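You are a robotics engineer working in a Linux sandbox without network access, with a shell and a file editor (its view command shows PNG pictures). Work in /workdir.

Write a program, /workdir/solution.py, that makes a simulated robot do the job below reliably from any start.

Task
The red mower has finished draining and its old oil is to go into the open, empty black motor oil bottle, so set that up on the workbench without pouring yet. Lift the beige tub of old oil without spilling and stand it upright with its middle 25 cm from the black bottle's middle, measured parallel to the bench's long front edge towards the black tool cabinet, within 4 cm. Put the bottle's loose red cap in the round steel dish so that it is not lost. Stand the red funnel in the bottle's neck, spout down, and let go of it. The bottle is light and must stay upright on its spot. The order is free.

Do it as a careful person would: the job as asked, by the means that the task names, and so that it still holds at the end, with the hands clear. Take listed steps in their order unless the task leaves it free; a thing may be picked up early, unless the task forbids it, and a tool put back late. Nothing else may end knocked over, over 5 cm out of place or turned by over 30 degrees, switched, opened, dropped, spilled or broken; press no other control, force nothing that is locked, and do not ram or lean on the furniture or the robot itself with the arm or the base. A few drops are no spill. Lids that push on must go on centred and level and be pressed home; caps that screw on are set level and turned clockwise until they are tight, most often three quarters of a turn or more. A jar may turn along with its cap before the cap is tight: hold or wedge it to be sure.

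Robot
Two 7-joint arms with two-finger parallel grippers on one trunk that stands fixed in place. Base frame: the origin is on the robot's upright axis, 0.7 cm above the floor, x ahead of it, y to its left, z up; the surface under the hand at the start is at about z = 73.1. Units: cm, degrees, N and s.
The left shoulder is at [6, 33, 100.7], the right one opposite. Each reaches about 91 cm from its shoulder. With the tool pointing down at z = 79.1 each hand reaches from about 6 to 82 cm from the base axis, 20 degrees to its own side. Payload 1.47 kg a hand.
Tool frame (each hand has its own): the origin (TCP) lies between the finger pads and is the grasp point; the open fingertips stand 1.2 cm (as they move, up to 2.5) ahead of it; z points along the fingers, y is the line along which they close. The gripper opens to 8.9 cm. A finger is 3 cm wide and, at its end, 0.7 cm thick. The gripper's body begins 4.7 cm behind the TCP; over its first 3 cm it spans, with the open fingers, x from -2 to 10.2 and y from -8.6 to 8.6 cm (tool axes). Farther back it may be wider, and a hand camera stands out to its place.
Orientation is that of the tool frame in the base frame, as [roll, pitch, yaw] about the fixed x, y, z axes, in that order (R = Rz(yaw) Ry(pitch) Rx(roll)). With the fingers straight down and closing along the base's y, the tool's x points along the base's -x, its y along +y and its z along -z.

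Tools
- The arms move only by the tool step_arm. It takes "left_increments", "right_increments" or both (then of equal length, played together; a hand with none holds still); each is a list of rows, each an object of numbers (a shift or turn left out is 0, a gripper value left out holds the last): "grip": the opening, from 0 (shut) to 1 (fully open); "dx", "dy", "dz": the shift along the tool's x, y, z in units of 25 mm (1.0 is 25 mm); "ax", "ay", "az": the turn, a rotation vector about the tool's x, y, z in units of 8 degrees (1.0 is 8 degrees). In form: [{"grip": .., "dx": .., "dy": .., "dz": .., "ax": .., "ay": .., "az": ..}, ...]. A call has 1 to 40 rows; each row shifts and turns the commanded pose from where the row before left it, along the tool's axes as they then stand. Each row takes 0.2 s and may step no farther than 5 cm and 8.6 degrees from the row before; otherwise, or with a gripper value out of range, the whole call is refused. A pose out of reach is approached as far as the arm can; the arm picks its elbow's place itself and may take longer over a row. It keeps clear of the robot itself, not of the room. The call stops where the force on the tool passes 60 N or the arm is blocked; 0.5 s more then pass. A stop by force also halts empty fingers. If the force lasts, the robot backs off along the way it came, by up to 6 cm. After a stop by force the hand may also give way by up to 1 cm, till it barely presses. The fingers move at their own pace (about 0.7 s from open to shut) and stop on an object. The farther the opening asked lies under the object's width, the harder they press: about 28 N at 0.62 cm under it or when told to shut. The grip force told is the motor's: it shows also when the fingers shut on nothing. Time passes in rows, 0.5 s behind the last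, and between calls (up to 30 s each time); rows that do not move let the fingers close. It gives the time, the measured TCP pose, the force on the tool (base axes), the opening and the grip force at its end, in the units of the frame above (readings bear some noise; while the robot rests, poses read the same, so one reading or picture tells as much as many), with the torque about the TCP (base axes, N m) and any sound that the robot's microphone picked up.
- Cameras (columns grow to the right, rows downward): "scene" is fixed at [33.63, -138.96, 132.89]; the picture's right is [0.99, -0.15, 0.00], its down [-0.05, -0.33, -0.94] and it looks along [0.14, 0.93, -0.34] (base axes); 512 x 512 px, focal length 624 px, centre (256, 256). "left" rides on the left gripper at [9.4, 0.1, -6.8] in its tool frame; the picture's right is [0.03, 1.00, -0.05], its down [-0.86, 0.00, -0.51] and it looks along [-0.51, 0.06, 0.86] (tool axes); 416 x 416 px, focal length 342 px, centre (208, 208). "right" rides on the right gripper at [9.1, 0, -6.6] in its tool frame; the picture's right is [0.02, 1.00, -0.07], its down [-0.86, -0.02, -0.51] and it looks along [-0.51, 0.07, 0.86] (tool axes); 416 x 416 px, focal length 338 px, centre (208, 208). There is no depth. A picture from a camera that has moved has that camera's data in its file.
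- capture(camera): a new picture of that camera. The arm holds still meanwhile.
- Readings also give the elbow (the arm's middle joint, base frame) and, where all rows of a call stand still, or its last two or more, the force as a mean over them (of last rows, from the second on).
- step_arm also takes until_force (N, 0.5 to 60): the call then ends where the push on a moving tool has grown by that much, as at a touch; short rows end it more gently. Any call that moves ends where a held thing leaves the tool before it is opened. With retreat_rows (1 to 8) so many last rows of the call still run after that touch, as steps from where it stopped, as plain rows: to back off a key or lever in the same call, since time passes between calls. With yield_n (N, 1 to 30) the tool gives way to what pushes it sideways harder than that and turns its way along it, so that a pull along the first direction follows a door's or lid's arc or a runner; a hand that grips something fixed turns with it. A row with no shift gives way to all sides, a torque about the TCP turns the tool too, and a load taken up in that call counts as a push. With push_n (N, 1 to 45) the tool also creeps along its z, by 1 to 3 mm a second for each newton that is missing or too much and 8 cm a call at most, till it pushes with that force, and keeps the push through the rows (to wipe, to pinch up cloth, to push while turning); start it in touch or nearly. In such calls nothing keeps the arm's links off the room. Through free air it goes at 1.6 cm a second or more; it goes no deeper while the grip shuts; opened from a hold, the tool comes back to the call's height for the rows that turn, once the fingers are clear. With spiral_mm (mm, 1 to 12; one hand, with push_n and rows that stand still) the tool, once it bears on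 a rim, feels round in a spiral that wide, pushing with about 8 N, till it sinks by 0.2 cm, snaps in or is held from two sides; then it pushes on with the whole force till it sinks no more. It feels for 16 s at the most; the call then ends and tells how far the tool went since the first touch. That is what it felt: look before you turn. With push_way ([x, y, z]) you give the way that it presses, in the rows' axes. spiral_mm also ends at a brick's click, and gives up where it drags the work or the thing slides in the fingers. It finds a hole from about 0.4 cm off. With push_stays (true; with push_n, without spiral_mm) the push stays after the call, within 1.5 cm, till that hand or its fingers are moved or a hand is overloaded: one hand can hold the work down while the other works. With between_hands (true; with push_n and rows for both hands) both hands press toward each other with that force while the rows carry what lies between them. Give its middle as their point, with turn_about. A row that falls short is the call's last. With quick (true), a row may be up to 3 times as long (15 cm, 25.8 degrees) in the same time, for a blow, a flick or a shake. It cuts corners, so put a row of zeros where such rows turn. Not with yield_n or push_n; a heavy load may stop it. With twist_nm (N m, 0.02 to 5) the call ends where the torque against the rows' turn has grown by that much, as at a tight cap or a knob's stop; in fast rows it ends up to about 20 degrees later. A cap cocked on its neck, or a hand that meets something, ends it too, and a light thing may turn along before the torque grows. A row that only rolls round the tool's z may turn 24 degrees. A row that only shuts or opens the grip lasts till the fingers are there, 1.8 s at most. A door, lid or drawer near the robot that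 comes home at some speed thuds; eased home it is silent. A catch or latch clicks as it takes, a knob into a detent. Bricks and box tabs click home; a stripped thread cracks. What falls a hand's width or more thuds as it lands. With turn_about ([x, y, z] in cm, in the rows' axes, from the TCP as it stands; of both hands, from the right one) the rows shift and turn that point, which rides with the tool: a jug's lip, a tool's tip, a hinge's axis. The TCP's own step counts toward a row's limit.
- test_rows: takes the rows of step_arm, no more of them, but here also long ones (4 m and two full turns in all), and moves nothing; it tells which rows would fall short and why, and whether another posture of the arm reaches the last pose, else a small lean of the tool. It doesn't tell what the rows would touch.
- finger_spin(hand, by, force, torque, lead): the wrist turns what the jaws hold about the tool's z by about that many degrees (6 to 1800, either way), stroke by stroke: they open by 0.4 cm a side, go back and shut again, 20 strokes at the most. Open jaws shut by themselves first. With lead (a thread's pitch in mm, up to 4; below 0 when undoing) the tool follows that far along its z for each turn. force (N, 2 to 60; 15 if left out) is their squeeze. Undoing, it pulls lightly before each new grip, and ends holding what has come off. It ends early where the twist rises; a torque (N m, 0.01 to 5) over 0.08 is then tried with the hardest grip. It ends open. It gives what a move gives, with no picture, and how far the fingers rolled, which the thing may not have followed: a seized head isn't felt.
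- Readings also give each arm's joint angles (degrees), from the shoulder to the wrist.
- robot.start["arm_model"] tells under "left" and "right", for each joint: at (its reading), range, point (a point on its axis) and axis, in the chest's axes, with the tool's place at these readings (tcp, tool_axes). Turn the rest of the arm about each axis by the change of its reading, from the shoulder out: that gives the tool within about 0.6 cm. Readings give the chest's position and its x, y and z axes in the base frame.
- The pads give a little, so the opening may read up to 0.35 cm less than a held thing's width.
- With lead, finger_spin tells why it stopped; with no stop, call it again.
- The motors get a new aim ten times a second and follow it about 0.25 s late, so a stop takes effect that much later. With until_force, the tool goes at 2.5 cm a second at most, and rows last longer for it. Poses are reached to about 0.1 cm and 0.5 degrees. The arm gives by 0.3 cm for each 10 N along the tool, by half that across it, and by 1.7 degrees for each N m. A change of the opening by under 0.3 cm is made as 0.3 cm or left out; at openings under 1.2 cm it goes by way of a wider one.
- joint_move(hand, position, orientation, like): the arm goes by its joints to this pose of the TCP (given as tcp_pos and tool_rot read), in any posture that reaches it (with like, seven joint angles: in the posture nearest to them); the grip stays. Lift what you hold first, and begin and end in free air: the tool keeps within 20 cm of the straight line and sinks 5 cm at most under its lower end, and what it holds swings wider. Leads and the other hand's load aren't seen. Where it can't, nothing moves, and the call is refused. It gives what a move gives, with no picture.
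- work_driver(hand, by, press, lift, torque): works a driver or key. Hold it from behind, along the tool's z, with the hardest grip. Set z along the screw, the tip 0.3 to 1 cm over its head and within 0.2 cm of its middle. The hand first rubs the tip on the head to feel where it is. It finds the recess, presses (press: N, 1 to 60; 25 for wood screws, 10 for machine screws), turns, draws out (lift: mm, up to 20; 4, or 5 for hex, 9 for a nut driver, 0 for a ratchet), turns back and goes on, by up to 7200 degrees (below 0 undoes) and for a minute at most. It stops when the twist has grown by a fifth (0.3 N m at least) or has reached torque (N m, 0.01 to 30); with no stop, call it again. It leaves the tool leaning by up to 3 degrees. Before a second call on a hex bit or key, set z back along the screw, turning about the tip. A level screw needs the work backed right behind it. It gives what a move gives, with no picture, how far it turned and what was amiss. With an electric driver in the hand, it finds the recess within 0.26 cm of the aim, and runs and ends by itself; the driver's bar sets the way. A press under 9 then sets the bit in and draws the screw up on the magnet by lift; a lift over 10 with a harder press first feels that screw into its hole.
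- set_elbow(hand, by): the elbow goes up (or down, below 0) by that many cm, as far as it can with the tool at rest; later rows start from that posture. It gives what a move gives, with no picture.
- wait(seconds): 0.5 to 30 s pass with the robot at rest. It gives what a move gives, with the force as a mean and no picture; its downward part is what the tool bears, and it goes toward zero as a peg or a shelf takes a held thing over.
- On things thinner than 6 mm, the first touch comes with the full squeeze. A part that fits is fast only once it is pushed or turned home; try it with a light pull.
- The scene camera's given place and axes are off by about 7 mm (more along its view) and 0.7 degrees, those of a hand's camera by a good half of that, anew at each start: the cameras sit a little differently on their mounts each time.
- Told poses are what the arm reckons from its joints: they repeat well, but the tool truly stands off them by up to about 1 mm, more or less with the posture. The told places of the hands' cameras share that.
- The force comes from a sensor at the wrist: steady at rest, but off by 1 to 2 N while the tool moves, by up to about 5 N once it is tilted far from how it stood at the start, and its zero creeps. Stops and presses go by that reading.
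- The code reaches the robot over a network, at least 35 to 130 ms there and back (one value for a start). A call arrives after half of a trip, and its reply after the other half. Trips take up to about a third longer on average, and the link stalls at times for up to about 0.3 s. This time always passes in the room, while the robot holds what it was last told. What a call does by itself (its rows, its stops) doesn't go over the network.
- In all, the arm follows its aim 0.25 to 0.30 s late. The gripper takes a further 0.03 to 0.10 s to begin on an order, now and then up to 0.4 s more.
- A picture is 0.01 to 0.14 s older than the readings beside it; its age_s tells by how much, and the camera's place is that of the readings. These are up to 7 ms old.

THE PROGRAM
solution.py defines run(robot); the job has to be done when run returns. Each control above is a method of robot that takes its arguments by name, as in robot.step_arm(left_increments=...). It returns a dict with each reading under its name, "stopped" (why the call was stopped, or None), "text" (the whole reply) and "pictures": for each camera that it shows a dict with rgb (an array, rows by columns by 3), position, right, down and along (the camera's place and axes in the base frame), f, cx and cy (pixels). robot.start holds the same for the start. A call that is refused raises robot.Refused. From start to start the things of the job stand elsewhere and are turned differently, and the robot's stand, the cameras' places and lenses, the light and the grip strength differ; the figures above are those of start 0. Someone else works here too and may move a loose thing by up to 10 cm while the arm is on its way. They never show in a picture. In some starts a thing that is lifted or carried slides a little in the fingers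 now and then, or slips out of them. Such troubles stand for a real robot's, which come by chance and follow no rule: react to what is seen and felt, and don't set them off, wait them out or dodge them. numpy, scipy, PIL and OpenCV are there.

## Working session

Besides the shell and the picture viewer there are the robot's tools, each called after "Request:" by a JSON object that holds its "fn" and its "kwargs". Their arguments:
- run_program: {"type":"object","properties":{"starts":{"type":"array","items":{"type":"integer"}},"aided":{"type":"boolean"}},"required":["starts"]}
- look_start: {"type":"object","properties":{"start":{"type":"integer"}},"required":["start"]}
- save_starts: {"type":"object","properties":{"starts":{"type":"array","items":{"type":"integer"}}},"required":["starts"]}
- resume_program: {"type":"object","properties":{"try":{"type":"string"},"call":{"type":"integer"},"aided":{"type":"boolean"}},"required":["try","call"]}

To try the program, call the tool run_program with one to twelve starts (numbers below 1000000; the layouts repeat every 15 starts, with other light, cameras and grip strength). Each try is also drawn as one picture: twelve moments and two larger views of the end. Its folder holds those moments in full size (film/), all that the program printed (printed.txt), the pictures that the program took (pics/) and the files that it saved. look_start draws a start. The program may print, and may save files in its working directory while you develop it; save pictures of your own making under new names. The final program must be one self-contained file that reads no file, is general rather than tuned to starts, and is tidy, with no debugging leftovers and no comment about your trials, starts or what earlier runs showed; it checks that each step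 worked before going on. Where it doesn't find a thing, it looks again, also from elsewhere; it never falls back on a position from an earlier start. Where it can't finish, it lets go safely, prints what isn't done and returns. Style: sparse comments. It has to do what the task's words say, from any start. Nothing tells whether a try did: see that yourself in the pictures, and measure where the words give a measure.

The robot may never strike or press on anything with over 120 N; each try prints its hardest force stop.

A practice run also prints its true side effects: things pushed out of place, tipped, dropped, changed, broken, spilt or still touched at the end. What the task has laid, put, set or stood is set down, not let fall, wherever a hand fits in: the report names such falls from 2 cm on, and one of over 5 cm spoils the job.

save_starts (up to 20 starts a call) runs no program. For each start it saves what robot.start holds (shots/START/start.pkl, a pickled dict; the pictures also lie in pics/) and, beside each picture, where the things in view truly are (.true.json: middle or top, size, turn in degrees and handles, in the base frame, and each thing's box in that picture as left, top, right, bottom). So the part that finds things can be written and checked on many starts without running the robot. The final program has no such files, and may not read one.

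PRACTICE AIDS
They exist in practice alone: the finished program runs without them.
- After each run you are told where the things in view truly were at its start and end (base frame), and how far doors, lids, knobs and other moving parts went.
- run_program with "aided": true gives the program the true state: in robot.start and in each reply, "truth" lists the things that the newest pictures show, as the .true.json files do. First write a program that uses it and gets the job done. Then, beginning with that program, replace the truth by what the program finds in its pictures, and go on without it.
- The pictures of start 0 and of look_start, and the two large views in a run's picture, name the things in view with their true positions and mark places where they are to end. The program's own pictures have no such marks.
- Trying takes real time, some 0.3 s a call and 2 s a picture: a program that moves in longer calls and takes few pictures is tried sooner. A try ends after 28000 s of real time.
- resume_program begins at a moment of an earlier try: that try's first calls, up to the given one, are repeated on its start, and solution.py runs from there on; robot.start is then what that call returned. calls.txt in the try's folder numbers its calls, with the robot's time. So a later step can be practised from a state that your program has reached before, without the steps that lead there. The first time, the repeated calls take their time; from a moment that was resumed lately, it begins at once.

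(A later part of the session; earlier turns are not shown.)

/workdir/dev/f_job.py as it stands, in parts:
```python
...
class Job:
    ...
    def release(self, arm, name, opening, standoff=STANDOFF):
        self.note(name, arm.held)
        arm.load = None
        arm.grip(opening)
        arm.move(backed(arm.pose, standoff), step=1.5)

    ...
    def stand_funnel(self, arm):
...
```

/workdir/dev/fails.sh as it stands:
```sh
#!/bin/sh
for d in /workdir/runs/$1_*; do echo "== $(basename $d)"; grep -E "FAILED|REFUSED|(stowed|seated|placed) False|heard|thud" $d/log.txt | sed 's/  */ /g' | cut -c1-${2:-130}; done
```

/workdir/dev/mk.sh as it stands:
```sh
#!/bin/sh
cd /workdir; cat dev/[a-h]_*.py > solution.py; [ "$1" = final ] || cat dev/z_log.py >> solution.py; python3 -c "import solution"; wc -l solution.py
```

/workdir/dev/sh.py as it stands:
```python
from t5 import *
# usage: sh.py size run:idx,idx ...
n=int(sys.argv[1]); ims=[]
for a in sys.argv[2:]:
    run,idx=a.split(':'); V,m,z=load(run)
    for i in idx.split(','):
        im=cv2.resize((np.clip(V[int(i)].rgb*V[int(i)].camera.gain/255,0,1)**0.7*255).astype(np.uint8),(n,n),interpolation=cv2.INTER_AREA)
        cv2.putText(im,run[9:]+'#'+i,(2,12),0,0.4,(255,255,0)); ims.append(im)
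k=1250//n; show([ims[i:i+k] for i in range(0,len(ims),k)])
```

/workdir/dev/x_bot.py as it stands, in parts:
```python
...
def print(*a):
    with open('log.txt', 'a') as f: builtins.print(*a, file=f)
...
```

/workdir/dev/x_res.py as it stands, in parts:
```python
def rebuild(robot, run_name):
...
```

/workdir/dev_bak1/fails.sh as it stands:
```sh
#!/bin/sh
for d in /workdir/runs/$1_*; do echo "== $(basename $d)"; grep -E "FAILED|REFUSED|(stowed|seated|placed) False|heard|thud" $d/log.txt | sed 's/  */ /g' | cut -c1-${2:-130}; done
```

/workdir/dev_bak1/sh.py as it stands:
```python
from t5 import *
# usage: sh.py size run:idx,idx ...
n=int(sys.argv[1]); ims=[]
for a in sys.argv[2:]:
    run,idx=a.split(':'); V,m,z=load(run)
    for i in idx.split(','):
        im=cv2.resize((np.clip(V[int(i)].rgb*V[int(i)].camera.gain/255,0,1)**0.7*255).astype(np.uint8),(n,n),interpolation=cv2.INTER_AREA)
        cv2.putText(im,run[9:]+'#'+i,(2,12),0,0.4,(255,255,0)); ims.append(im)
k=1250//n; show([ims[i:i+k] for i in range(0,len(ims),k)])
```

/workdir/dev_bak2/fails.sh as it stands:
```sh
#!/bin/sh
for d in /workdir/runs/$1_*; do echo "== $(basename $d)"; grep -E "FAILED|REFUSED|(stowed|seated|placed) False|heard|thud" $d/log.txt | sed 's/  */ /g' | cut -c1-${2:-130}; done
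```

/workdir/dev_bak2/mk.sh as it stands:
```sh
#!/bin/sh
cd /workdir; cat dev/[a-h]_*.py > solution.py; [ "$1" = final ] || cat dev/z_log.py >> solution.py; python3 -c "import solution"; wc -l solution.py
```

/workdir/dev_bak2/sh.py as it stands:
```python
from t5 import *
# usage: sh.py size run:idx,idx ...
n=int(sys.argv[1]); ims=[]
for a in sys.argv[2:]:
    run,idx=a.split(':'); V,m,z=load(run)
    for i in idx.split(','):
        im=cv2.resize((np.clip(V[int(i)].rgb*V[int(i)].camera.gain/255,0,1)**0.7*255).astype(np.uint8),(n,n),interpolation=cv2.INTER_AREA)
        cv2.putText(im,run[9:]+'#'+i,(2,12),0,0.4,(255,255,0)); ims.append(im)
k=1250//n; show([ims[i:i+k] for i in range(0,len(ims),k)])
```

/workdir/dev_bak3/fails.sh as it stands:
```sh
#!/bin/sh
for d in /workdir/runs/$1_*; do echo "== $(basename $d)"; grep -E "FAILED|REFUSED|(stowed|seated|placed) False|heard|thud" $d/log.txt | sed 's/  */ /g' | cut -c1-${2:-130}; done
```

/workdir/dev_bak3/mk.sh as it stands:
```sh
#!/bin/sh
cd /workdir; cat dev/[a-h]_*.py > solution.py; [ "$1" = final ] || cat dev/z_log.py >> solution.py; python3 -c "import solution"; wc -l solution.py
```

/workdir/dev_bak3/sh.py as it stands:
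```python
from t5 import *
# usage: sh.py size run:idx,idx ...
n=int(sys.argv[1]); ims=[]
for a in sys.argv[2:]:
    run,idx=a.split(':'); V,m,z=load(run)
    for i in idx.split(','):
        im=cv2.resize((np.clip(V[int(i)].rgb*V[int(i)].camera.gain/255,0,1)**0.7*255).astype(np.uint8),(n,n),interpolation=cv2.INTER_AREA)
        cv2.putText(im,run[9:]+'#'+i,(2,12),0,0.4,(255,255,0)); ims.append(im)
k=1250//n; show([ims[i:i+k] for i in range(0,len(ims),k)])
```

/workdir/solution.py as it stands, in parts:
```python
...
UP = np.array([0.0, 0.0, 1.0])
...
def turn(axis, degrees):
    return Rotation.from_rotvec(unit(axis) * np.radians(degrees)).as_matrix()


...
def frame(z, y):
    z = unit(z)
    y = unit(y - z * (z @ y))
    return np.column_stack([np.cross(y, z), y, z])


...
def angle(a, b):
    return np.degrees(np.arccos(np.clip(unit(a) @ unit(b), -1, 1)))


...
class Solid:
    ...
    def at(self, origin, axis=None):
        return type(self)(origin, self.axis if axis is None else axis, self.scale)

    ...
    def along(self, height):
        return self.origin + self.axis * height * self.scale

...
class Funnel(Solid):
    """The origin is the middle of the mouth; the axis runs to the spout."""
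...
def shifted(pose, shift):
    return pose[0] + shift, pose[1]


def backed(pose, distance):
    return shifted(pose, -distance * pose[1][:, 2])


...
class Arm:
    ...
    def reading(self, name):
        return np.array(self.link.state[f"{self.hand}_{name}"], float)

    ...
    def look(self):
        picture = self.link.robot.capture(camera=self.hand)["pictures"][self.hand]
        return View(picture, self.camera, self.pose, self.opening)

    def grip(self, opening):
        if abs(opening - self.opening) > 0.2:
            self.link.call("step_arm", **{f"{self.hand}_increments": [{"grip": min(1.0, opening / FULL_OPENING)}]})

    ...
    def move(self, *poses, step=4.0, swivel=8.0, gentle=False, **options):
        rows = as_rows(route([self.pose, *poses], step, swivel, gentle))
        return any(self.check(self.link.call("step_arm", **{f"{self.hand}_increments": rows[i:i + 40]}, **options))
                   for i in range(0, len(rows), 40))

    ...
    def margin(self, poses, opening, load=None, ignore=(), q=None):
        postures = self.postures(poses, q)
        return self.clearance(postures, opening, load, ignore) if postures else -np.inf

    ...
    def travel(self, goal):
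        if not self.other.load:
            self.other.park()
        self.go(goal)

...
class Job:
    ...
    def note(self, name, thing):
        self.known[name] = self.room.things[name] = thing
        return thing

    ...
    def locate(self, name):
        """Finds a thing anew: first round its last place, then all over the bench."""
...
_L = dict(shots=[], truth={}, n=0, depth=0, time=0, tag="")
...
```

```bash
cd /workdir && sh dev/fails.sh 024 150; grep -v '~' runs/024_start137/log.txt | sed 's/  */ /g' | cut -c1-150 | sed -n '14,140p'
```

```text
== 024_start130
== 024_start132
== 024_start136
 70 123.4 FAILED seat_funnel it slipped out of the fingers
 72 125.9 < funnel_seated False 0.0s 
== 024_start137
106 168.7 FAILED stand_funnel it clings to a finger
113 187.4 < funnel_seated False 0.0s 
152 249.9 FAILED stand_funnel it clings to a finger
160 270.6 < funnel_seated False 0.0s 
201 329.9 FAILED stand_funnel it clings to a finger
208 348.6 < funnel_seated False 0.0s 
249 409.8 FAILED stand_funnel it clings to a finger
256 428.1 < funnel_seated False 0.0s 
297 487.6 FAILED stand_funnel it clings to a finger
305 507.8 < funnel_seated False 0.0s 
== 024_start138
== 024_start139
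== 024_start140
== 024_start141
 43 66.1 FAILED stow_cap it slipped out of the fingers
 50 74.3 < cap_stowed False 0.3s 
== 024_start142
== 024_start143
== 024_start144
== 024_start148
 33 48.9 > pick cap .
 33 48.9 > locate cap
 37 53.4 < note Cap([31.46 10. 79.14] [ 0. -0. 1.] k1.04 s1.00) 0.0s ('TRUE', [31.4, 10.0, 79.1], 0)
 37 53.4 > cap_grasps Cap([31.46 10. 79.14] [ 0. -0. 1.] k1.04 s1.00)
 43 64.9 < pick Grasp(left [31.46 10. 80.85] z[ 0. 0. -1.] then=False) 0.8s 
 46 73.1 > release left holds Cap([39.89 33.28 80.58] [-0. -0.01 1. ] k1.04 s0.00) cap 5.55 12
 46 73.1 < note Cap([39.89 33.28 80.58] [-0. -0.01 1. ] k1.04 s0.00) 0.0s ('TRUE', [39.9, 33.4, 85.2], 0)
 48 76.3 > cap_stowed
 53 83.0 < note Dish([39.7 33.2 82.44] [0. 0. 1.] k1.07 s0.57) 0.0s ('TRUE', [39.6, 33.4, 80.2], 0)
 53 83.0 < note Cap([39.3 32.8 80.95] [-0. -0.01 1. ] k1.04 s0.00) 0.0s ('TRUE', [39.9, 33.3, 80.6], 0)
 53 83.0 < cap_stowed True 0.6s 
 53 83.0 > achieve funnel . .
 53 83.0 > seat_funnel
 53 83.0 > locate bottle
 59 95.2 < note Neck([65.88 1.73 99.63] [-0. 0. 1.] k1.05 s0.94) 0.0s ('TRUE', [65.8, 1.9, 89.5], 0)
 59 95.2 > pick funnel .
 59 95.2 > locate funnel
 64 103.1 < note Funnel([ 28.89 -19.92 78.03] [-0. -0. 1.] k1.06 s0.94) 0.0s ('TRUE', [28.9, -18.9, 84.4], 0)
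 64 103.1 > spout_grasps Funnel([ 28.89 -19.92 78.03] [-0. -0. 1.] k1.06 s0.94)
 69 112.8 < pick Grasp(right [ 29.49 -20.14 89.01] z[-0.74 0.27 -0.62] then=True) 1.7s 
 71 121.0 > release right holds Funnel([ 51.41 -14.56 83.67] [-0.41 0.88 -0.25] k1.06 s0.00) tip [46.12 -3.27 80.42] funnel 4.50
 71 121.0 < note Funnel([ 51.41 -14.56 83.67] [-0.41 0.88 -0.25] k1.06 s0.00) 0.0s ('TRUE', [28.9, -18.9, 84.4], 0)
 73 124.0 > pick funnel .
 73 124.0 > locate funnel
 78 129.8 < note Funnel([ 53.83 -13.26 83.77] [-0.53 0.75 -0.39] k1.06 s0.95) 0.0s ('TRUE', [51.2, -8.1, 80.5], 113)
 78 129.8 > rim_grasps Funnel([ 53.83 -13.26 83.77] [-0.53 0.75 -0.39] k1.06 s0.95)
 83 140.8 < pick Grasp(right [ 52.23 -11.08 88.77] z[-0.29 0.43 -0.85] then=True) 1.0s 
 84 144.2 > stand_funnel right holds Funnel([ 52.11 -10.72 93.97] [ 0.01 -0.02 -1. ] k1.06 s0.00) tip [ 52.25 -10.96 81.1 ]
 84 144.2 > line_up right holds Funnel([ 52.11 -10.72 93.97] [ 0.01 -0.02 -1. ] k1.06 s0.00) tip [ 52.25 -10.96 81.1 ]
 85 144.2 < sight_funnel right holds Funnel([ 52.07 -10.7 94. ] [ 0.03 -0.04 -1. ] k1.06 s0.00) tip [ 52.42 -11.22 81.14] 0.0s ('TRUE', [53.2, -11.0, 
 91 153.0 < sight_funnel right holds Funnel([ 65.51 1.93 118.07] [ 0.02 0.01 -1. ] k1.06 s0.00) tip [ 65.74 2.08 105.19] 0.0s ('TRUE', [66.5, 2.5, 111
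 91 153.0 < note Neck([66.01 1.64 99.63] [-0. -0. 1.] k1.05 s0.90) 0.0s ('TRUE', [65.8, 1.9, 89.5], 0)
 91 153.0 > insert right holds Funnel([ 65.51 1.93 118.07] [ 0.02 0.01 -1. ] k1.06 s0.00) tip [ 65.74 2.08 105.19] . [0. 0. 0.]
 94 154.2 < sight_funnel right holds Funnel([ 65.91 1.72 115.19] [ 0.01 -0.01 -1. ] k1.06 s0.00) tip [ 66.04 1.62 102.31] 0.0s ('TRUE', [66.9, 2.1, 10
 98 157.7 < sight_funnel right holds Funnel([ 66.02 1.69 112.31] [-0. 0. -1.] k1.06 s0.00) tip [66.01 1.73 99.43] 0.0s ('TRUE', [67.0, 2.1, 105.7], 18
 99 162.4 < insert True 0.1s 
 99 162.4 > leave_funnel right holds Funnel([ 66.02 1.75 108.04] [-0. 0. -1.] k1.06 s0.00) tip [66.01 1.79 95.16] .
 99 162.4 > release right holds Funnel([ 66.02 1.75 108.04] [-0. 0. -1.] k1.06 s0.00) tip [66.01 1.79 95.16] funnel 2.60 2.50
 99 162.4 < note Funnel([ 66.02 1.75 108.04] [-0. 0. -1.] k1.06 s0.00) 0.0s ('TRUE', [67.0, 2.1, 105.7], 180)
105 166.9 < leave_funnel False 0.0s 
106 168.7 FAILED stand_funnel it clings to a finger
106 168.7 > let_go funnel
106 168.7 > put_aside right holds Funnel([ 66.04 1.78 116.44] [-0. 0. -1.] k1.06 s0.00) tip [ 66. 1.8 103.56] funnel
106 168.7 > turn_on_side right holds Funnel([ 66.04 1.78 116.44] [-0. 0. -1.] k1.06 s0.00) tip [ 66. 1.8 103.56]
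111 184.4 > release right holds Funnel([48.6 -9.77 84.13] [ 0.46 -0.8 -0.38] k1.06 s0.00) tip [ 54.53 -20.07 79.18] funnel 3.15
111 184.4 < note Funnel([48.6 -9.77 84.13] [ 0.46 -0.8 -0.38] k1.06 s0.00) 0.0s ('TRUE', [66.5, 2.2, 104.0], 179)
113 187.4 > funnel_seated
113 187.4 < funnel_seated False 0.0s 
113 187.4 > seat_funnel
113 187.4 > locate bottle
119 200.5 < note Neck([65.98 1.64 99.63] [-0. 0. 1.] k1.05 s0.68) 0.0s ('TRUE', [65.9, 1.7, 89.5], 0)
119 200.5 > pick funnel .
119 200.5 > locate funnel
124 208.7 < note Funnel([47.82 -9.29 83.75] [ 0.5 -0.76 -0.41] k1.06 s0.96) 0.0s ('TRUE', [50.3, -14.3, 80.5], 113)
124 208.7 > rim_grasps Funnel([47.82 -9.29 83.75] [ 0.5 -0.76 -0.41] k1.06 s0.96)
129 219.3 < pick Grasp(right [ 49.33 -11.66 88.7 ] z[ 0.28 -0.42 -0.87] then=True) 0.6s 
130 222.7 > stand_funnel right holds Funnel([ 49.28 -11.85 93.83] [ 0. 0.01 -1. ] k1.06 s0.00) tip [ 49.29 -11.71 80.96]
130 222.7 > line_up right holds Funnel([ 49.28 -11.85 93.83] [ 0. 0.01 -1. ] k1.06 s0.00) tip [ 49.29 -11.71 80.96]
131 222.7 < sight_funnel right holds Funnel([ 49.24 -11.84 93.59] [-0.03 0.04 -1. ] k1.06 s0.00) tip [ 48.88 -11.35 80.73] 0.0s ('TRUE', [48.3, -11.4,
137 233.8 < sight_funnel right holds Funnel([ 65.44 1.01 118.73] [-0. -0.02 -1. ] k1.06 s0.00) tip [ 65.42 0.76 105.85] 0.0s ('TRUE', [65.4, 2.0, 112.
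137 233.8 < note Neck([66.01 1.59 99.63] [-0. -0. 1.] k1.05 s0.99) 0.0s ('TRUE', [65.9, 1.7, 89.5], 0)
137 233.8 > insert right holds Funnel([ 65.44 1.01 118.73] [-0. -0.02 -1. ] k1.06 s0.00) tip [ 65.42 0.76 105.85] . [0. 0. 0.]
140 235.3 < sight_funnel right holds Funnel([ 65.97 1.63 115.1 ] [-0. 0. -1.] k1.06 s0.00) tip [ 65.95 1.68 102.22] 0.0s ('TRUE', [66.0, 2.7, 108.6], 
144 238.8 < sight_funnel right holds Funnel([ 66.1 1.51 112.32] [-0. -0.01 -1. ] k1.06 s0.00) tip [66.04 1.42 99.44] 0.0s ('TRUE', [66.0, 2.6, 105.8],
145 243.6 < insert True 0.1s 
145 243.6 > leave_funnel right holds Funnel([ 66.01 1.66 107.86] [ 0. -0. -1.] k1.06 s0.00) tip [66.06 1.65 94.99] .
145 243.6 > release right holds Funnel([ 66.01 1.66 107.86] [ 0. -0. -1.] k1.06 s0.00) tip [66.06 1.65 94.99] funnel 2.60 2.50
145 243.6 < note Funnel([ 66.01 1.66 107.86] [ 0. -0. -1.] k1.06 s0.00) 0.0s ('TRUE', [66.0, 2.6, 105.8], 180)
151 247.9 < leave_funnel False 0.0s 
152 249.9 FAILED stand_funnel it clings to a finger
152 249.9 > let_go funnel
152 249.9 > put_aside right holds Funnel([ 65.95 1.69 116.6 ] [ 0. -0. -1.] k1.06 s0.00) tip [ 65.99 1.67 103.73] funnel
152 249.9 > turn_on_side right holds Funnel([ 65.95 1.69 116.6 ] [ 0. -0. -1.] k1.06 s0.00) tip [ 65.99 1.67 103.73]
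158 267.8 > release right holds Funnel([ 47.61 -10.6 83.56] [ 0.8 -0.46 -0.39] k1.06 s0.00) tip [ 57.87 -16.52 78.52] funnel 3.06
158 267.8 < note Funnel([ 47.61 -10.6 83.56] [ 0.8 -0.46 -0.39] k1.06 s0.00) 0.0s ('TRUE', [65.5, 2.4, 103.9], 180)
160 270.6 > funnel_seated
160 270.6 < funnel_seated False 0.0s 
160 270.6 > seat_funnel
160 270.6 > locate bottle
168 284.6 < note Neck([66.02 1.7 99.63] [ 0. -0. 1.] k1.05 s0.92) 0.0s ('TRUE', [65.9, 1.9, 89.5], 0)
168 284.6 > pick funnel .
168 284.6 > locate funnel
172 288.1 < note Funnel([ 46.98 -10.54 83.77] [ 0.82 -0.43 -0.38] k1.06 s0.97) 0.0s ('TRUE', [51.6, -13.6, 80.5], 113)
172 288.1 > rim_grasps Funnel([ 46.98 -10.54 83.77] [ 0.82 -0.43 -0.38] k1.06 s0.97)
178 299.1 < pick Grasp(right [ 49.34 -11.83 88.78] z[ 0.46 -0.24 -0.85] then=True) 0.8s 
179 302.6 > stand_funnel right holds Funnel([ 49.51 -12.06 93.78] [-0.01 0. -1. ] k1.06 s0.00) tip [ 49.4 -12.01 80.9 ]
179 302.6 > line_up right holds Funnel([ 49.51 -12.06 93.78] [-0.01 0. -1. ] k1.06 s0.00) tip [ 49.4 -12.01 80.9 ]
180 302.6 < sight_funnel right holds Funnel([ 49.38 -12.14 93.69] [-0.04 0.02 -1. ] k1.06 s0.00) tip [ 48.91 -11.93 80.82] 0.0s ('TRUE', [48.3, -12.3,
186 314.0 < sight_funnel right holds Funnel([ 65.79 1.39 118.2 ] [ 0.01 -0.01 -1. ] k1.06 s0.00) tip [ 65.98 1.3 105.33] 0.0s ('TRUE', [66.4, 2.3, 111
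186 314.0 < note Neck([66.04 1.8 99.62] [ 0. -0. 1.] k1.05 s0.95) 0.0s ('TRUE', [65.9, 1.9, 89.5], 0)
186 314.0 > insert right holds Funnel([ 65.79 1.39 118.2 ] [ 0.01 -0.01 -1. ] k1.06 s0.00) tip [ 65.98 1.3 105.33] . [0. 0. 0.]
189 315.4 < sight_funnel right holds Funnel([ 65.94 1.75 115.2 ] [ 0.01 0. -1. ] k1.06 s0.00) tip [ 66.07 1.75 102.32] 0.0s ('TRUE', [66.5, 2.7, 108.7
193 318.9 < sight_funnel right holds Funnel([ 66.01 1.78 112.25] [ 0. -0. -1.] k1.06 s0.00) tip [66.02 1.75 99.38] 0.0s ('TRUE', [66.5, 2.7, 105.7], 1
194 323.7 < insert True 0.1s 
194 323.7 > leave_funnel right holds Funnel([ 66.11 1.85 107.83] [-0. 0.01 -1. ] k1.06 s0.00) tip [66.1 1.93 94.96] .
194 323.7 > release right holds Funnel([ 66.11 1.85 107.83] [-0. 0.01 -1. ] k1.06 s0.00) tip [66.1 1.93 94.96] funnel 2.60 2.50
194 323.7 < note Funnel([ 66.11 1.85 107.83] [-0. 0.01 -1. ] k1.06 s0.00) 0.0s ('TRUE', [66.5, 2.7, 105.7], 180)
200 328.1 < leave_funnel False 0.0s 
201 329.9 FAILED stand_funnel it clings to a finger
201 329.9 > let_go funnel
201 329.9 > put_aside right holds Funnel([ 66.12 1.84 116.52] [-0. 0.01 -1. ] k1.06 s0.00) tip [ 66.09 1.91 103.65] funnel
201 329.9 > turn_on_side right holds Funnel([ 66.12 1.84 116.52] [-0. 0.01 -1. ] k1.06 s0.00) tip [ 66.09 1.91 103.65]
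206 345.8 > release right holds Funnel([ 47.73 -10.72 83.69] [ 0.8 -0.46 -0.39] k1.06 s0.00) tip [ 58.03 -16.62 78.71] funnel 3.15
206 345.8 < note Funnel([ 47.73 -10.72 83.69] [ 0.8 -0.46 -0.39] k1.06 s0.00) 0.0s ('TRUE', [66.0, 2.7, 103.9], 179)
208 348.6 > funnel_seated
208 348.6 < funnel_seated False 0.0s 
208 348.6 > seat_funnel
208 348.6 > locate bottle
216 364.0 < note Neck([65.98 1.8 99.62] [-0. 0. 1.] k1.05 s0.92) 0.0s ('TRUE', [65.9, 2.0, 89.5], 0)
216 364.0 > pick funnel .
216 364.0 > locate funnel
220 367.6 < note Funnel([ 47.04 -10.68 83.77] [ 0.82 -0.42 -0.39] k1.06 s0.98) 0.0s ('TRUE', [51.7, -13.7, 80.6], 113)
220 367.6 > rim_grasps Funnel([ 47.04 -10.68 83.77] [ 0.82 -0.42 -0.39] k1.06 s0.98)
226 379.0 < pick Grasp(right [ 49.46 -11.94 88.76] z[ 0.46 -0.23 -0.86] then=True) 0.8s 
227 382.4 > stand_funnel right holds Funnel([43.11 -8.59 94.02] [-0.02 0.01 -1. ] k1.06 s0.00) tip [42.9 -8.51 81.14]
227 382.4 > line_up right holds Funnel([43.11 -8.59 94.02] [-0.02 0.01 -1. ] k1.06 s0.00) tip [42.9 -8.51 81.14]
228 382.4 < sight_funnel right holds Funnel([43.08 -8.74 93.89] [-0.04 0.02 -1. ] k1.06 s0.00) tip [42.58 -8.49 81.03] 0.0s ('TRUE', [42.0, -8.9, 87.7
234 393.8 < sight_funnel right holds Funnel([ 65.64 1.43 118.36] [ 0.01 -0.01 -1. ] k1.06 s0.00) tip [ 65.83 1.32 105.48] 0.0s ('TRUE', [65.9, 2.4, 11
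234 393.8 < note Neck([66.08 1.85 99.62] [-0. 0. 1.] k1.05 s1.00) 0.0s ('TRUE', [65.9, 2.0, 89.5], 0)
234 393.8 > insert right holds Funnel([ 65.64 1.43 118.36] [ 0.01 -0.01 -1. ] k1.06 s0.00) tip [ 65.83 1.32 105.48] . [0. 0. 0.]
237 395.1 < sight_funnel right holds Funnel([ 66.02 1.93 115.19] [ 0.01 -0. -1. ] k1.06 s0.00) tip [ 66.1 1.92 102.31] 0.0s ('TRUE', [66.3, 2.9, 108.7
241 398.7 < sight_funnel right holds Funnel([ 66.19 1.78 112.27] [-0.01 0.02 -1. ] k1.06 s0.00) tip [66.05 1.99 99.4 ] 0.0s ('TRUE', [66.3, 2.9, 105.7
242 403.5 < insert True 0.1s 
242 403.5 > leave_funnel right holds Funnel([ 66. 1.75 107.95] [-0. -0. -1.] k1.06 s0.00) tip [65.98 1.74 95.07] .
242 403.5 > release right holds Funnel([ 66. 1.75 107.95] [-0. -0. -1.] k1.06 s0.00) tip [65.98 1.74 95.07] funnel 2.60 2.50
242 403.5 < note Funnel([ 66. 1.75 107.95] [-0. -0. -1.] k1.06 s0.00) 0.0s ('TRUE', [66.3, 2.9, 105.7], 179)
248 407.8 < leave_funnel False 0.0s 
```

```bash
cd /workdir && awk '$1>=80 && $1<=84 || $1>=96 && $1<=106 || $1>=143 && $1<=152' runs/024_start137/log.txt | grep '~' | sed 's/  */ /g' | cut -c1-170; echo; grep -v '~ look' runs/024_start137/log.txt | awk '$1>=318 && $1<=352' | sed 's/  */ /g' | cut -c1-170
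```

```text
 80 135.5 ~ step_ r 16 [54.7, -14.48, 95.57] F [-0.8, -0.2, -0.3] o 3.64 q [15, 20, -7, 95, 30, 82, -37] 
 81 135.5 ~ look r #29
 82 139.6 ~ step_ r 17 [52.29, -11.07, 88.71] F [-0.4, 0.3, -0.6] o 3.6 q [18, 21, -5, 105, 33, 70, -38] 
 83 140.8 ~ step_ r {'grip': 0.0} [52.32, -11.06, 88.8] F [-0.1, 0.4, 1.9] o 0.68 q [18, 21, -5, 105, 33, 70, -39] 
 84 144.2 ~ step_ r 14 [48.76, -6.16, 93.35] F [0.6, -0.1, 0.1] o 0.68 q [47, 13, 0, 111, -39, 69, 29] 
 96 157.7 ~ step_ r 10 [60.98, 2.76, 111.39] F [0.3, -0.1, -0.5] o 0.65 q [41, 21, 1, 75, -29, 67, -28] 
 97 157.7 ~ look r #35
 98 157.7 ~ look l #36
 99 162.4 ~ step_ r 22 [60.99, 2.86, 107.12] F [-0.3, 0.0, 1.1] o 0.65 q [40, 21, 1, 82, -30, 62, -24] STOP stopped in row 20 (right hand): the force on the tool changed 
100 163.4 ~ step_ r {'grip': 0.29213483146067415} [61.03, 2.74, 107.09] F [0.1, 0.1, -0.2] o 2.6 q [40, 21, 1, 82, -30, 61, -24] 
101 164.4 ~ step_ r 2 [59.66, 3.1, 109.25] F [0.3, -0.4, -0.6] o 2.6 q [41, 19, 1, 81, -30, 64, -24] 
102 164.4 ~ look r #37
103 164.4 ~ look l #38
104 165.8 ~ step_ r 3 [61.02, 2.87, 107.61] F [0.0, 0.1, -0.6] o 2.6 q [40, 21, 1, 81, -30, 62, -24] 
105 166.9 ~ step_ r {'grip': 0.0} [61.03, 2.86, 107.56] F [0.0, 0.0, 0.2] o 0.68 q [40, 21, 1, 81, -30, 62, -24] 
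106 168.7 ~ step_ r 6 [61.01, 2.89, 115.53] F [0.7, 0.1, -0.6] o 0.68 q [41, 23, 2, 65, -28, 75, -30] 
143 238.8 ~ look r #49
144 238.8 ~ look l #50
145 243.6 ~ step_ r 22 [62.34, -1.75, 106.44] F [-0.7, 0.4, 0.0] o 0.65 q [17, 10, 11, 103, 12, 35, 66] STOP stopped in row 20 (right hand): the force on the tool changed
146 244.6 ~ step_ r {'grip': 0.29213483146067415} [62.34, -1.76, 106.41] F [-0.3, 0.2, -0.9] o 2.6 q [17, 10, 11, 103, 12, 35, 66] 
147 245.6 ~ step_ r 2 [61.28, -2.73, 108.49] F [-0.1, 0.9, -0.8] o 2.6 q [16, 6, 11, 104, 13, 38, 66] 
148 245.6 ~ look r #51
149 245.6 ~ look l #52
150 246.9 ~ step_ r 3 [62.31, -1.75, 106.94] F [-0.3, 0.4, -0.9] o 2.6 q [17, 9, 11, 102, 12, 36, 66] 
151 247.9 ~ step_ r {'grip': 0.0} [62.32, -1.76, 106.91] F [-0.2, 0.7, -0.5] o 0.65 q [17, 9, 11, 102, 12, 36, 66] 
152 249.9 ~ step_ r 6 [62.28, -1.72, 115.19] F [0.0, 0.6, -0.8] o 0.65 q [17, 9, 11, 90, 10, 49, 69] 

318 526.4 ~ step_ r {'grip': 0.4044943820224719} [41.31, -27.74, 108.79] F [-1.1, 0.3, 0.1] o 3.64 q [20, -31, -14, 127, 3, 75, 127] 
319 530.0 ~ joint r 0 [47.31, -6.74, 96.09] F [-0.2, 0.0, 0.1] o 3.64 q [45, 6, 2, 116, -38, 67, -11] 
320 530.8 ~ step_ r 1 [47.25, -6.9, 95.07] F [-0.2, 0.3, -0.1] o 3.64 q [45, 6, 2, 117, -38, 66, -10] 
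322 534.9 ~ step_ r 17 [50.49, -10.12, 88.47] F [0.0, 0.5, 0.6] o 3.64 q [41, 12, -1, 121, -43, 55, -8] 
323 536.1 ~ step_ r {'grip': 0.0} [50.49, -10.12, 88.49] F [-0.3, 0.3, 1.1] o 0.95 q [41, 12, -1, 121, -44, 55, -8] 
323 536.1 < pick Grasp(right [ 50.3 -10.14 88.45] z[ 0.38 -0.42 -0.83] then=True) 1.1s 
324 539.5 ~ step_ r 14 [55.38, -12.71, 93.38] F [-1.6, 0.5, -0.7] o 0.95 q [15, 47, 0, 55, 14, 111, -66] 
324 539.5 > stand_funnel right holds Funnel([ 49.68 -11.98 94.03] [-0.01 -0.01 -1. ] k1.06 s0.00) tip [ 49.61 -12.06 81.15]
324 539.5 > line_up right holds Funnel([ 49.68 -11.98 94.03] [-0.01 -0.01 -1. ] k1.06 s0.00) tip [ 49.61 -12.06 81.15]
325 539.5 < sight_funnel right holds Funnel([ 49.78 -12. 93.86] [-0.02 -0. -1. ] k1.06 s0.00) tip [ 49.51 -12.06 80.99] 0.0s ('TRUE', [48.7, -12.3, 87.6], 178)
326 542.9 ~ step_ r 10 [55.23, -12.61, 104.05] F [-1.0, 0.3, -0.7] o 0.95 q [24, 11, -1, 92, 0, 78, -60] 
327 546.7 ~ joint r 0 [54.83, -0.9, 123.99] F [-1.1, 0.4, -0.9] o 0.83 q [36, -2, -2, 89, -1, 58, 91] 
328 549.3 ~ step_ r 10 [61.28, -1.14, 117.2] F [-0.6, 0.7, -0.6] o 0.83 q [33, 7, -3, 90, 2, 49, 86] 
329 551.8 ~ step_ l 9 [57.69, 16.64, 115.65] F [0.1, 0.4, 0.1] o 8.84 q [0, -4, 8, 100, 28, 66, 120] 
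331 551.8 < sight_funnel right holds Funnel([ 65.91 1.76 118.18] [ 0.06 0.06 -1. ] k1.06 s0.00) tip [ 66.74 2.58 105.36] 0.0s ('TRUE', [66.9, 3.1, 111.8], 175)
331 551.8 < note Neck([66.2 1.81 99.61] [-0. -0. 1.] k1.05 s1.00) 0.0s ('TRUE', [66.0, 2.0, 89.5], 0)
331 551.8 > insert right holds Funnel([ 65.91 1.76 118.18] [ 0.06 0.06 -1. ] k1.06 s0.00) tip [ 66.74 2.58 105.36] . [0. 0. 0.]
332 552.9 ~ step_ r 2 [61.57, -1.12, 114.6] F [-0.2, 0.8, -0.1] o 0.83 q [33, 10, -3, 87, 1, 53, 87] 
334 552.9 < sight_funnel right holds Funnel([ 66.1 1.95 115.16] [ 0.01 -0.01 -1. ] k1.06 s0.00) tip [ 66.23 1.85 102.28] 0.0s ('TRUE', [66.8, 2.8, 108.6], 180)
335 553.8 ~ step_ r 1 [61.69, -1.27, 114.1] F [-0.5, 0.6, -0.6] o 0.83 q [32, 10, -3, 87, 2, 53, 86] 
336 556.4 ~ step_ r 10 [61.64, -1.32, 111.8] F [-0.4, 0.2, -0.7] o 0.83 q [32, 10, -3, 92, 2, 49, 86] 
338 556.4 < sight_funnel right holds Funnel([ 66.26 1.66 112.34] [-0.01 0.01 -1. ] k1.06 s0.00) tip [66.19 1.74 99.46] 0.0s ('TRUE', [66.8, 2.7, 105.8], 179)
339 561.2 ~ step_ r 22 [61.61, -1.17, 107.33] F [-0.9, 0.4, 0.4] o 0.83 q [32, 10, -3, 99, 2, 41, 86] STOP stopped in row 20 (right hand): the force on the tool changed b
339 561.2 < insert True 0.1s 
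339 561.2 > leave_funnel right holds Funnel([ 66.22 1.82 107.9 ] [-0. 0.01 -1. ] k1.06 s0.00) tip [66.21 1.93 95.02] .
339 561.2 > release right holds Funnel([ 66.22 1.82 107.9 ] [-0. 0.01 -1. ] k1.06 s0.00) tip [66.21 1.93 95.02] funnel 2.60 2.50
339 561.2 < note Funnel([ 66.22 1.82 107.9 ] [-0. 0.01 -1. ] k1.06 s0.00) 0.0s ('TRUE', [66.8, 2.7, 105.8], 179)
340 562.2 ~ step_ r {'grip': 0.29213483146067415} [61.61, -1.16, 107.33] F [-0.9, 0.2, -0.1] o 2.6 q [32, 10, -3, 99, 2, 42, 86] 
341 563.2 ~ step_ r 2 [60.54, -1.84, 109.55] F [-0.9, 0.5, -0.6] o 2.6 q [32, 7, -3, 99, 1, 44, 86] 
344 564.9 ~ step_ r 4 [58.19, -3.24, 114.3] F [-0.7, 0.5, 0.1] o 2.6 q [32, 2, -3, 98, 1, 51, 86] 
344 564.9 < leave_funnel True 0.0s 
344 564.9 > funnel_seated
345 568.1 ~ step_ r 12 [40.17, -46.08, 123.93] F [-1.0, 0.8, 0.2] o 2.6 q [6, -16, -23, 86, -2, 106, 125] 
346 570.1 ~ step_ l 2 [56.91, 17.7, 121.77] F [0.4, 0.2, 0.3] o 8.84 q [0, 1, 9, 81, 19, 82, 129] 
348 572.5 ~ step_ l 9 [42.09, 46.15, 123.95] F [0.7, 1.0, -0.1] o 8.84 q [-12, -9, -7, 81, -1, 108, 76] 
349 575.9 ~ step_ r 10 [57.06, -14.38, 121.8] F [-0.9, 0.6, 0.0] o 2.6 q [18, 3, -6, 80, 18, 81, 132] 
350 577.9 ~ step_ r {'grip': 1.0} [57.15, -14.25, 121.76] F [-0.8, 0.5, -0.2] o 8.87 q [18, 3, -6, 79, 18, 81, 132] 
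351 577.9 < note Neck([66.2 1.81 99.61] [-0. -0. 1.] k1.05 s1.00) 0.0s ('TRUE', [66.1, 2.0, 89.5], 0)
351 577.9 < note Funnel([ 66.23 2.1 107.7 ] [-0.02 -0.05 -1. ] k1.06 s0.00) 0.0s ('TRUE', [66.6, 2.9, 101.3], 179)
351 577.9 < funnel_seated True 0.3s 
351 577.9 > achieve tub . .
351 577.9 > place_tub
351 577.9 > pick tub .
351 577.9 > locate tub
352 579.9 ~ step_ r 5 [57.59, -25.37, 113.67] F [-0.7, 0.1, 0.9] o 8.87 q [15, 0, -9, 92, 5, 76, 156] 
```

```bash
cd /workdir && cat > dev/t32.py <<'E'
import os,re
for run in sorted(os.listdir('runs')):
    f=f'runs/{run}/log.txt'
    if not os.path.exists(f) or run<'012': continue
    L=open(f).read().split('\n'); out=[]; o=None; k=None
    for i,l in enumerate(L):
        m=re.search(r' o ([\d.]+) q',l)
        if m and float(m[1])<2: o=m[1]
        m=re.search(r'> stand_funnel.* k([\d.]+)',l)
        if m: k=m[1]; out.append('| %s'%o)
        if re.search(r'> release.*funnel 2.6',l): out.append('->%s'%o)
        if 'clings' in l: out.append('CLING')
    s=int(run.split('start')[1])
    print(run,'L%d'%(s%15),k,*out)
E
python3 dev/t32.py | sort -k2,2V | awk '{printf "%s;  ", $0} NR%2==0{print ""}'
```

```text
014_start105 L0 None;  021_start120 L0 1.00 | 0.72 ->0.63;  
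022_start135 L0 1.00 | 0.72 ->0.72;  012_start1 L1 None;  
014_start106 L1 None;  021_start121 L1 1.00 | 0.66 ->0.66;  
024_start136 L1 1.00 | 0.62 ->0.62;  012_start2 L2 None;  
014_start107 L2 None;  015_start107 L2 None;  
016_start107 L2 None;  017_start107 L2 None;  
018_start107 L2 None;  019_start107 L2 1.06 | 0.67 ->0.67;  
020_start107 L2 1.06 | None ->0.65 CLING | 0.67 | 0.67 | 0.72 | 0.96 ->0.91;  021_start122 L2 1.06 | 0.68 ->0.64;  
024_start137 L2 1.06 | 0.68 ->0.65 CLING | 0.68 ->0.65 CLING | 0.65 ->0.65 CLING | 0.71 ->0.65 CLING | 0.65 ->0.65 CLING | 0.95 ->0.83;  014_start108 L3 None;  
021_start123 L3 1.05 | 0.67 | 0.64 ->0.64;  024_start138 L3 1.05 | 0.65 ->0.65;  
014_start109 L4 None;  022_start124 L4 1.00 | 0.67 ->0.64;  
024_start139 L4 1.02 | 0.67 ->0.67;  012_start5 L5 None;  
014_start110 L5 None;  022_start125 L5 1.01 | 0.65 ->0.65;  
024_start140 L5 1.00 | 0.56 ->0.56;  012_start6 L6 None;  
014_start111 L6 None;  022_start126 L6 1.06 | 0.64 ->0.56;  
024_start141 L6 1.05 | 0.65 ->0.65;  012_start7 L7 None;  
021_start112 L7 1.00 | 0.68 ->0.68;  022_start127 L7 1.01 | 0.78 ->0.78;  
024_start142 L7 1.01 | 0.65 ->0.65;  013_start8 L8 None;  
021_start113 L8 1.01 | 0.36 | 0.88 ->0.84;  022_start128 L8 1.00 | 0.68 ->0.65;  
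024_start143 L8 1.00 | 0.68 ->0.68;  013_start9 L9 None;  
021_start114 L9 1.01 | 0.65 ->0.65;  022_start129 L9 1.00 | 0.68 ->0.65;  
024_start144 L9 1.00 | 0.67 ->0.67;  013_start10 L10 None;  
014_start100 L10 None;  021_start115 L10 1.03 | 0.72 ->0.65;  
022_start130 L10 1.04 | 0.73 ->0.63;  024_start130 L10 1.04 | 0.73 ->0.63;  
013_start11 L11 None;  014_start101 L11 None;  
021_start116 L11 1.03 | 0.64 ->0.64;  022_start131 L11 1.03 | 0.63 ->0.63;  
012_start12 L12 None;  013_start12 L12 None;  
014_start102 L12 None;  021_start117 L12 1.01 | 0.68 ->0.68;  
022_start132 L12 None;  024_start132 L12 1.00 | 0.65 ->0.65;  
013_start13 L13 None;  014_start103 L13 None;  
021_start118 L13 1.03 | 0.66 ->0.66;  022_start133 L13 1.02 | 0.72 ->0.72;  
024_start148 L13 1.04 | 0.65 ->0.65;  013_start14 L14 None;  
014_start104 L14 None;  021_start119 L14 1.03 | 0.64 ->0.56;  
022_start134 L14 1.04 | 0.69 ->0.69;  
```

```bash
cd /workdir && for r in 015 016 017 018; do echo "== $r"; ls runs/${r}_start107; head -c 1500 runs/${r}_start107/printed.txt; done; sed -n '97,103p' runs/024_start137/calls.txt | cut -c1-200; cat dev/x_res.py | head -40
```

```text
== 015
calls.txt
film
film.png
log.txt
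pics
printed.txt
shots.pkl
solution.py
== 016
calls.txt
film
film.png
log.txt
pics
printed.txt
shots.pkl
solution.py
== 017
calls.txt
film
film.png
log.txt
pics
printed.txt
solution.py
  == before funnel [66.9, 2.2, 108.2] 179 44.0 rel [0.78 1.91 8.29]
  == open funnel [67.7, 2.2, 108.5] 179 44.0 rel [0.76 2.73 8.38]
== 018
calls.txt
film
film.png
log.txt
pics
printed.txt
solution.py
  == before funnel [67.0, 2.1, 105.6] 179 44.0 rel [0.71 2.07 8.31]
  == open funnel [67.6, 2.1, 105.9] 179 44.0 rel [0.71 2.77 8.36]
97 157.8 s capture
98 157.8 s capture
99 162.4 s step_arm
100 163.4 s step_arm
101 164.4 s step_arm
102 164.5 s capture
103 164.5 s capture

def rebuild(robot, run_name):
    D = _pk.load(open(f"/workdir/runs/{run_name}/shots.pkl", "rb"))
    class Fake: start = D["start"]
    job = Job(Fake); link = job.arms[0].link; link.robot, link.state = robot, robot.start
    cams = {a.hand: a.camera for a in job.arms}
    for h in HANDS: cams[h].mount, cams[h].gain = D["cal"][0][h]
    views = [View(s, cams[s["camera"]], s["poses"][s["camera"]], s["opening"][s["camera"]]) for s in D["shots"] if s["tag"] == "survey"]
    job.bench = Bench(views, D["cal"][1]); job.room = Room(job.bench); job.take_stock(views); job.room.carve(views)
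    for a in job.arms: a.room = job.room
    return job
def _run(robot):
    job = rebuild(robot, "014_start107"); arm = job.arms[1]
    job.note("cap", job.known["cap"].at(job.known["dish"].origin - 1.5 * UP))
    arm.load = job.known["funnel"].at([65.94, 1.75, 115.07], [0, 0, -1]).relative(arm.pose); del job.room.things["funnel"]
    try: job.stand_funnel(arm)
    except Failed as e: job.let_go("funnel")
    _log("seated?", confirmed(job.funnel_seated))
    _log(job.achieve("funnel", job.seat_funnel, job.funnel_seated))
    for a in job.arms: a.park()
```

```bash
cd /workdir/dev && python3 sh.py 416 024_start137:35,36,37,38,51,52
```

```text
(no output)
```

View /workdir/my/a.png

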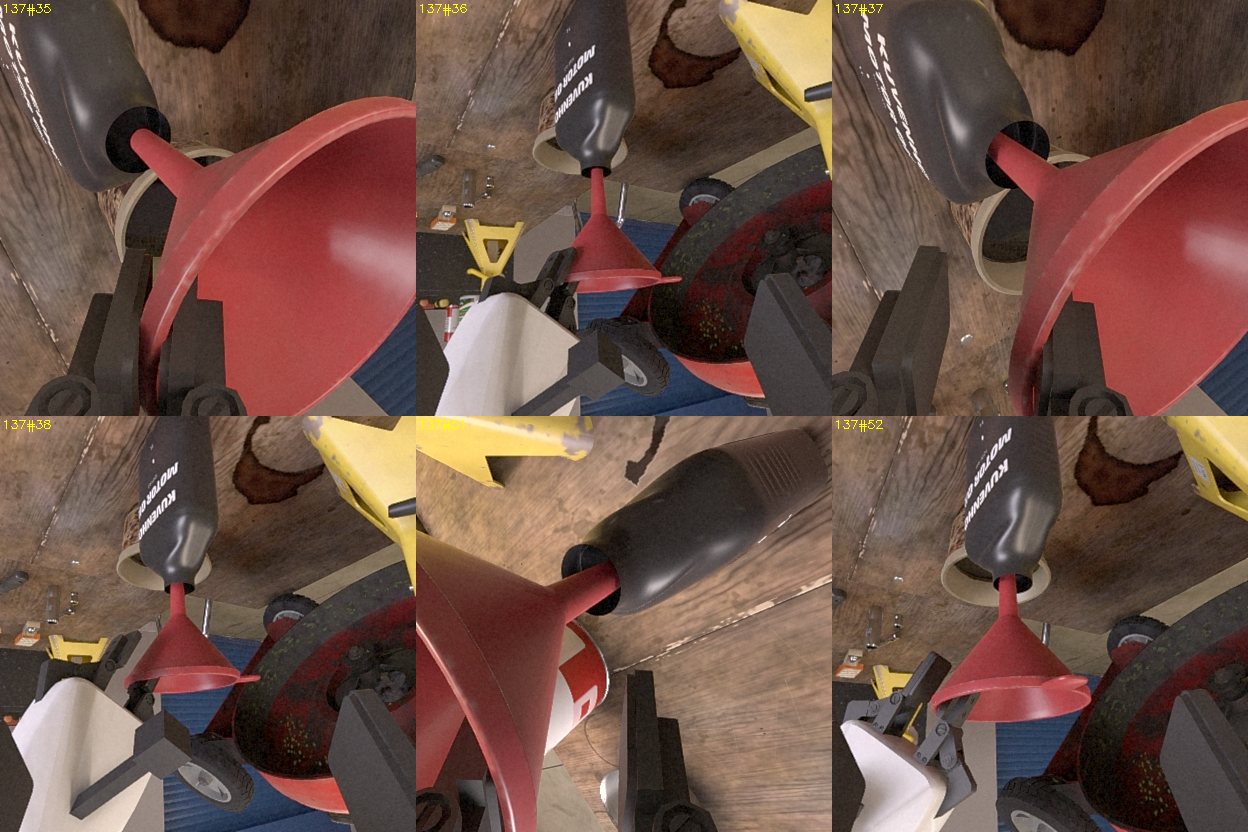

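```bash
cd /workdir && sh dev/mk.sh >/dev/null && sed -n '1,11p' dev/x_res.py >> solution.py && cat >> solution.py <<'E'
def trial(job, arm, round_by, deeper, cmd, tilt=0):
    f = job.locate("funnel")
    slope = np.radians(Funnel.slope + tilt)
    top = frame(f.axis, UP - [0.01, 0, 0])[:, 1]
    out = turn(f.axis, round_by) @ top
    best = []
    for flip in (1, -1):
        rot = frame(np.cos(slope) * f.axis - np.sin(slope) * out, flip * out)
        pose = f.along(0.3) + (Funnel.radius * f.scale - 0.1) * out + (0.3 + deeper) * rot[:, 2], rot
        best.append((arm.margin([backed(pose, 8), pose], 3.6, ignore=["funnel"]), flip, pose))
    pose = max(best)[2]
    arm.grip(3.6); arm.travel(backed(pose, 6)); arm.move(pose, step=1.0)
    arm.grip(cmd); o1 = arm.opening; g = float(arm.reading("grip_force"))
    arm.move(shifted(pose, 4 * UP), shifted(pose, 1.2 * UP), step=1); o2 = arm.opening
    arm.grip(2.6); arm.move(backed(arm.pose, 3.5), step=1.5)
    arm.look(); t = _L["truth"]["funnel"]
    print("round %3d deeper %4.1f cmd %.2f tilt %d: o %.2f %.2f g %.0f tab %s z %.1f" % (round_by, deeper, cmd, tilt, o1, o2, g, job.tab is not None and round(angle(job.tab, out)), t["centre"][2] - job.bench.z), "CLING" if t["centre"][2] - job.bench.z > 4.3 else "")
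    arm.move(pose, step=1); arm.grip(4.5); arm.move(backed(pose, 8), step=2)
def _run(robot):
    job = rebuild(robot, "024_start137"); arm = job.arms[1]
    job.note("cap", job.known["cap"].at(job.known["dish"].origin - 1.5 * UP))
    job.note("funnel", job.known["funnel"].at([47.82, -9.29, 83.75], [0.5, -0.76, -0.41]))
    for v in [(0, 0, 0), (0, 0, 0), (0, -0.5, 0), (0, -1.0, 0), (0, 0.5, 0), (0, 0, 0.5), (0, 0, 0.7), (8, 0, 0), (15, 0, 0), (-20, 0, 0), (0, 0, 0)]:
        try: trial(job, arm, *v)
        except Failed as e: print(v, e)
E
```

```text
(no output)
```

Request:
{"fn": "resume_program", "kwargs": {"try": "024_start137", "call": 119, "aided": true}}

```text
start 137: the program ran to its end; ended at 452 s after 176 calls; force stops 0; side effects: none; picture: runs/025_start137/film.png
truly, at the start (base frame, cm): funnel middle [28.9, -18.9, 84.4], turned 90.0 degrees; motor oil bottle middle [65.8, 1.9, 89.5], turned -92.0 degrees; jack stand middle [91.4, 16.9, 90.6], turned -112.0 degrees; lid middle [31.4, 10.0, 79.1], turned -90.0 degrees; steel parts dish middle [39.6, 33.4, 80.2], turned -166.0 degrees; plastic tub middle [73.2, -16.2, 82.7], turned -104.0 degrees; workbench top top [57.7, -29.8, 78.0], turned -92.0 degrees
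truly, at the end (base frame, cm): funnel middle [51.6, -18.7, 80.5], turned -167.0 degrees; motor oil bottle middle [65.9, 1.7, 89.5], turned -92.0 degrees; jack stand middle [91.4, 16.9, 90.6], turned -112.0 degrees; steel parts dish middle [39.6, 33.4, 80.2], turned -166.0 degrees; plastic tub middle [73.2, -16.2, 82.7], turned -104.0 degrees; workbench top top [57.7, -29.8, 78.0], turned -92.0 degrees; spark plug socket middle [61.2, -50.6, 82.6], turned -126.0 degrees; paint can middle [62.2, 35.1, 86.4], turned -68.0 degrees; socket middle [66.1, -52.3, 79.4], turned -53.0 degrees
truly, parts that move: red mower rear right wheel turns from 0 (shut) to 360 (open) degrees: -0 at the start, -0 to -0 on the way, -0 at the end; jack stand post slides from 0 (shut) to 136 (open) mm: 26.7 at the start, 26.7 to 26.7 on the way, 26.7 at the end; red mower front right wheel turns from 0 (shut) to 360 (open) degrees: -0 at the start, -0 to -0 on the way, -0 at the end; jack stand release lever turns from 0 (shut) to 48 (open) degrees: -0 at the start, -0 to -0 on the way, -0 at the end
round   0 deeper  0.0 cmd 0.00 tilt 0: o 0.71 0.71 g 28 tab 134 z 2.4 
round   0 deeper  0.0 cmd 0.00 tilt 0: o 0.71 0.71 g 27 tab False z 2.5 
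round   0 deeper -0.5 cmd 0.00 tilt 0: o 0.71 0.71 g 29 tab False z 4.8 CLING
round   0 deeper -1.0 cmd 0.00 tilt 0: o 0.71 0.71 g 28 tab False z 2.4 
round   0 deeper  0.5 cmd 0.00 tilt 0: o 0.71 0.77 g 27 tab False z 2.4 
round   0 deeper  0.0 cmd 0.50 tilt 0: o 0.77 0.77 g 21 tab False z 2.5 
round   0 deeper  0.0 cmd 0.70 tilt 0: o 0.77 0.77 g 2 tab False z 2.4 
round   8 deeper  0.0 cmd 0.00 tilt 0: o 0.95 0.95 g 28 tab 116 z 2.5 
round  15 deeper  0.0 cmd 0.00 tilt 0: o 1.00 1.00 g 28 tab False z 2.5 
round -20 deeper  0.0 cmd 0.00 tilt 0: o 1.00 1.00 g 28 tab 154 z 2.5 
round   0 deeper  0.0 cmd 0.00 tilt 0: o 0.65 0.65 g 28 tab False z 6.1 CLING
```

```bash
cd /workdir && python3 - <<'E'
s=open('solution.py').read()
i=s.rindex('    for v in [(0, 0, 0)'); j=s.index('\n',i)
s=s[:i]+'    for v in [(r, 0, 0) for r in (4, -4, -8, 12, -12, -16, 20, 24, -24, 28, -32, 36, -40, 45, 50, -60, 70)]:'+s[j:]
open('solution.py','w').write(s)
E
```

```text
(no output)
```

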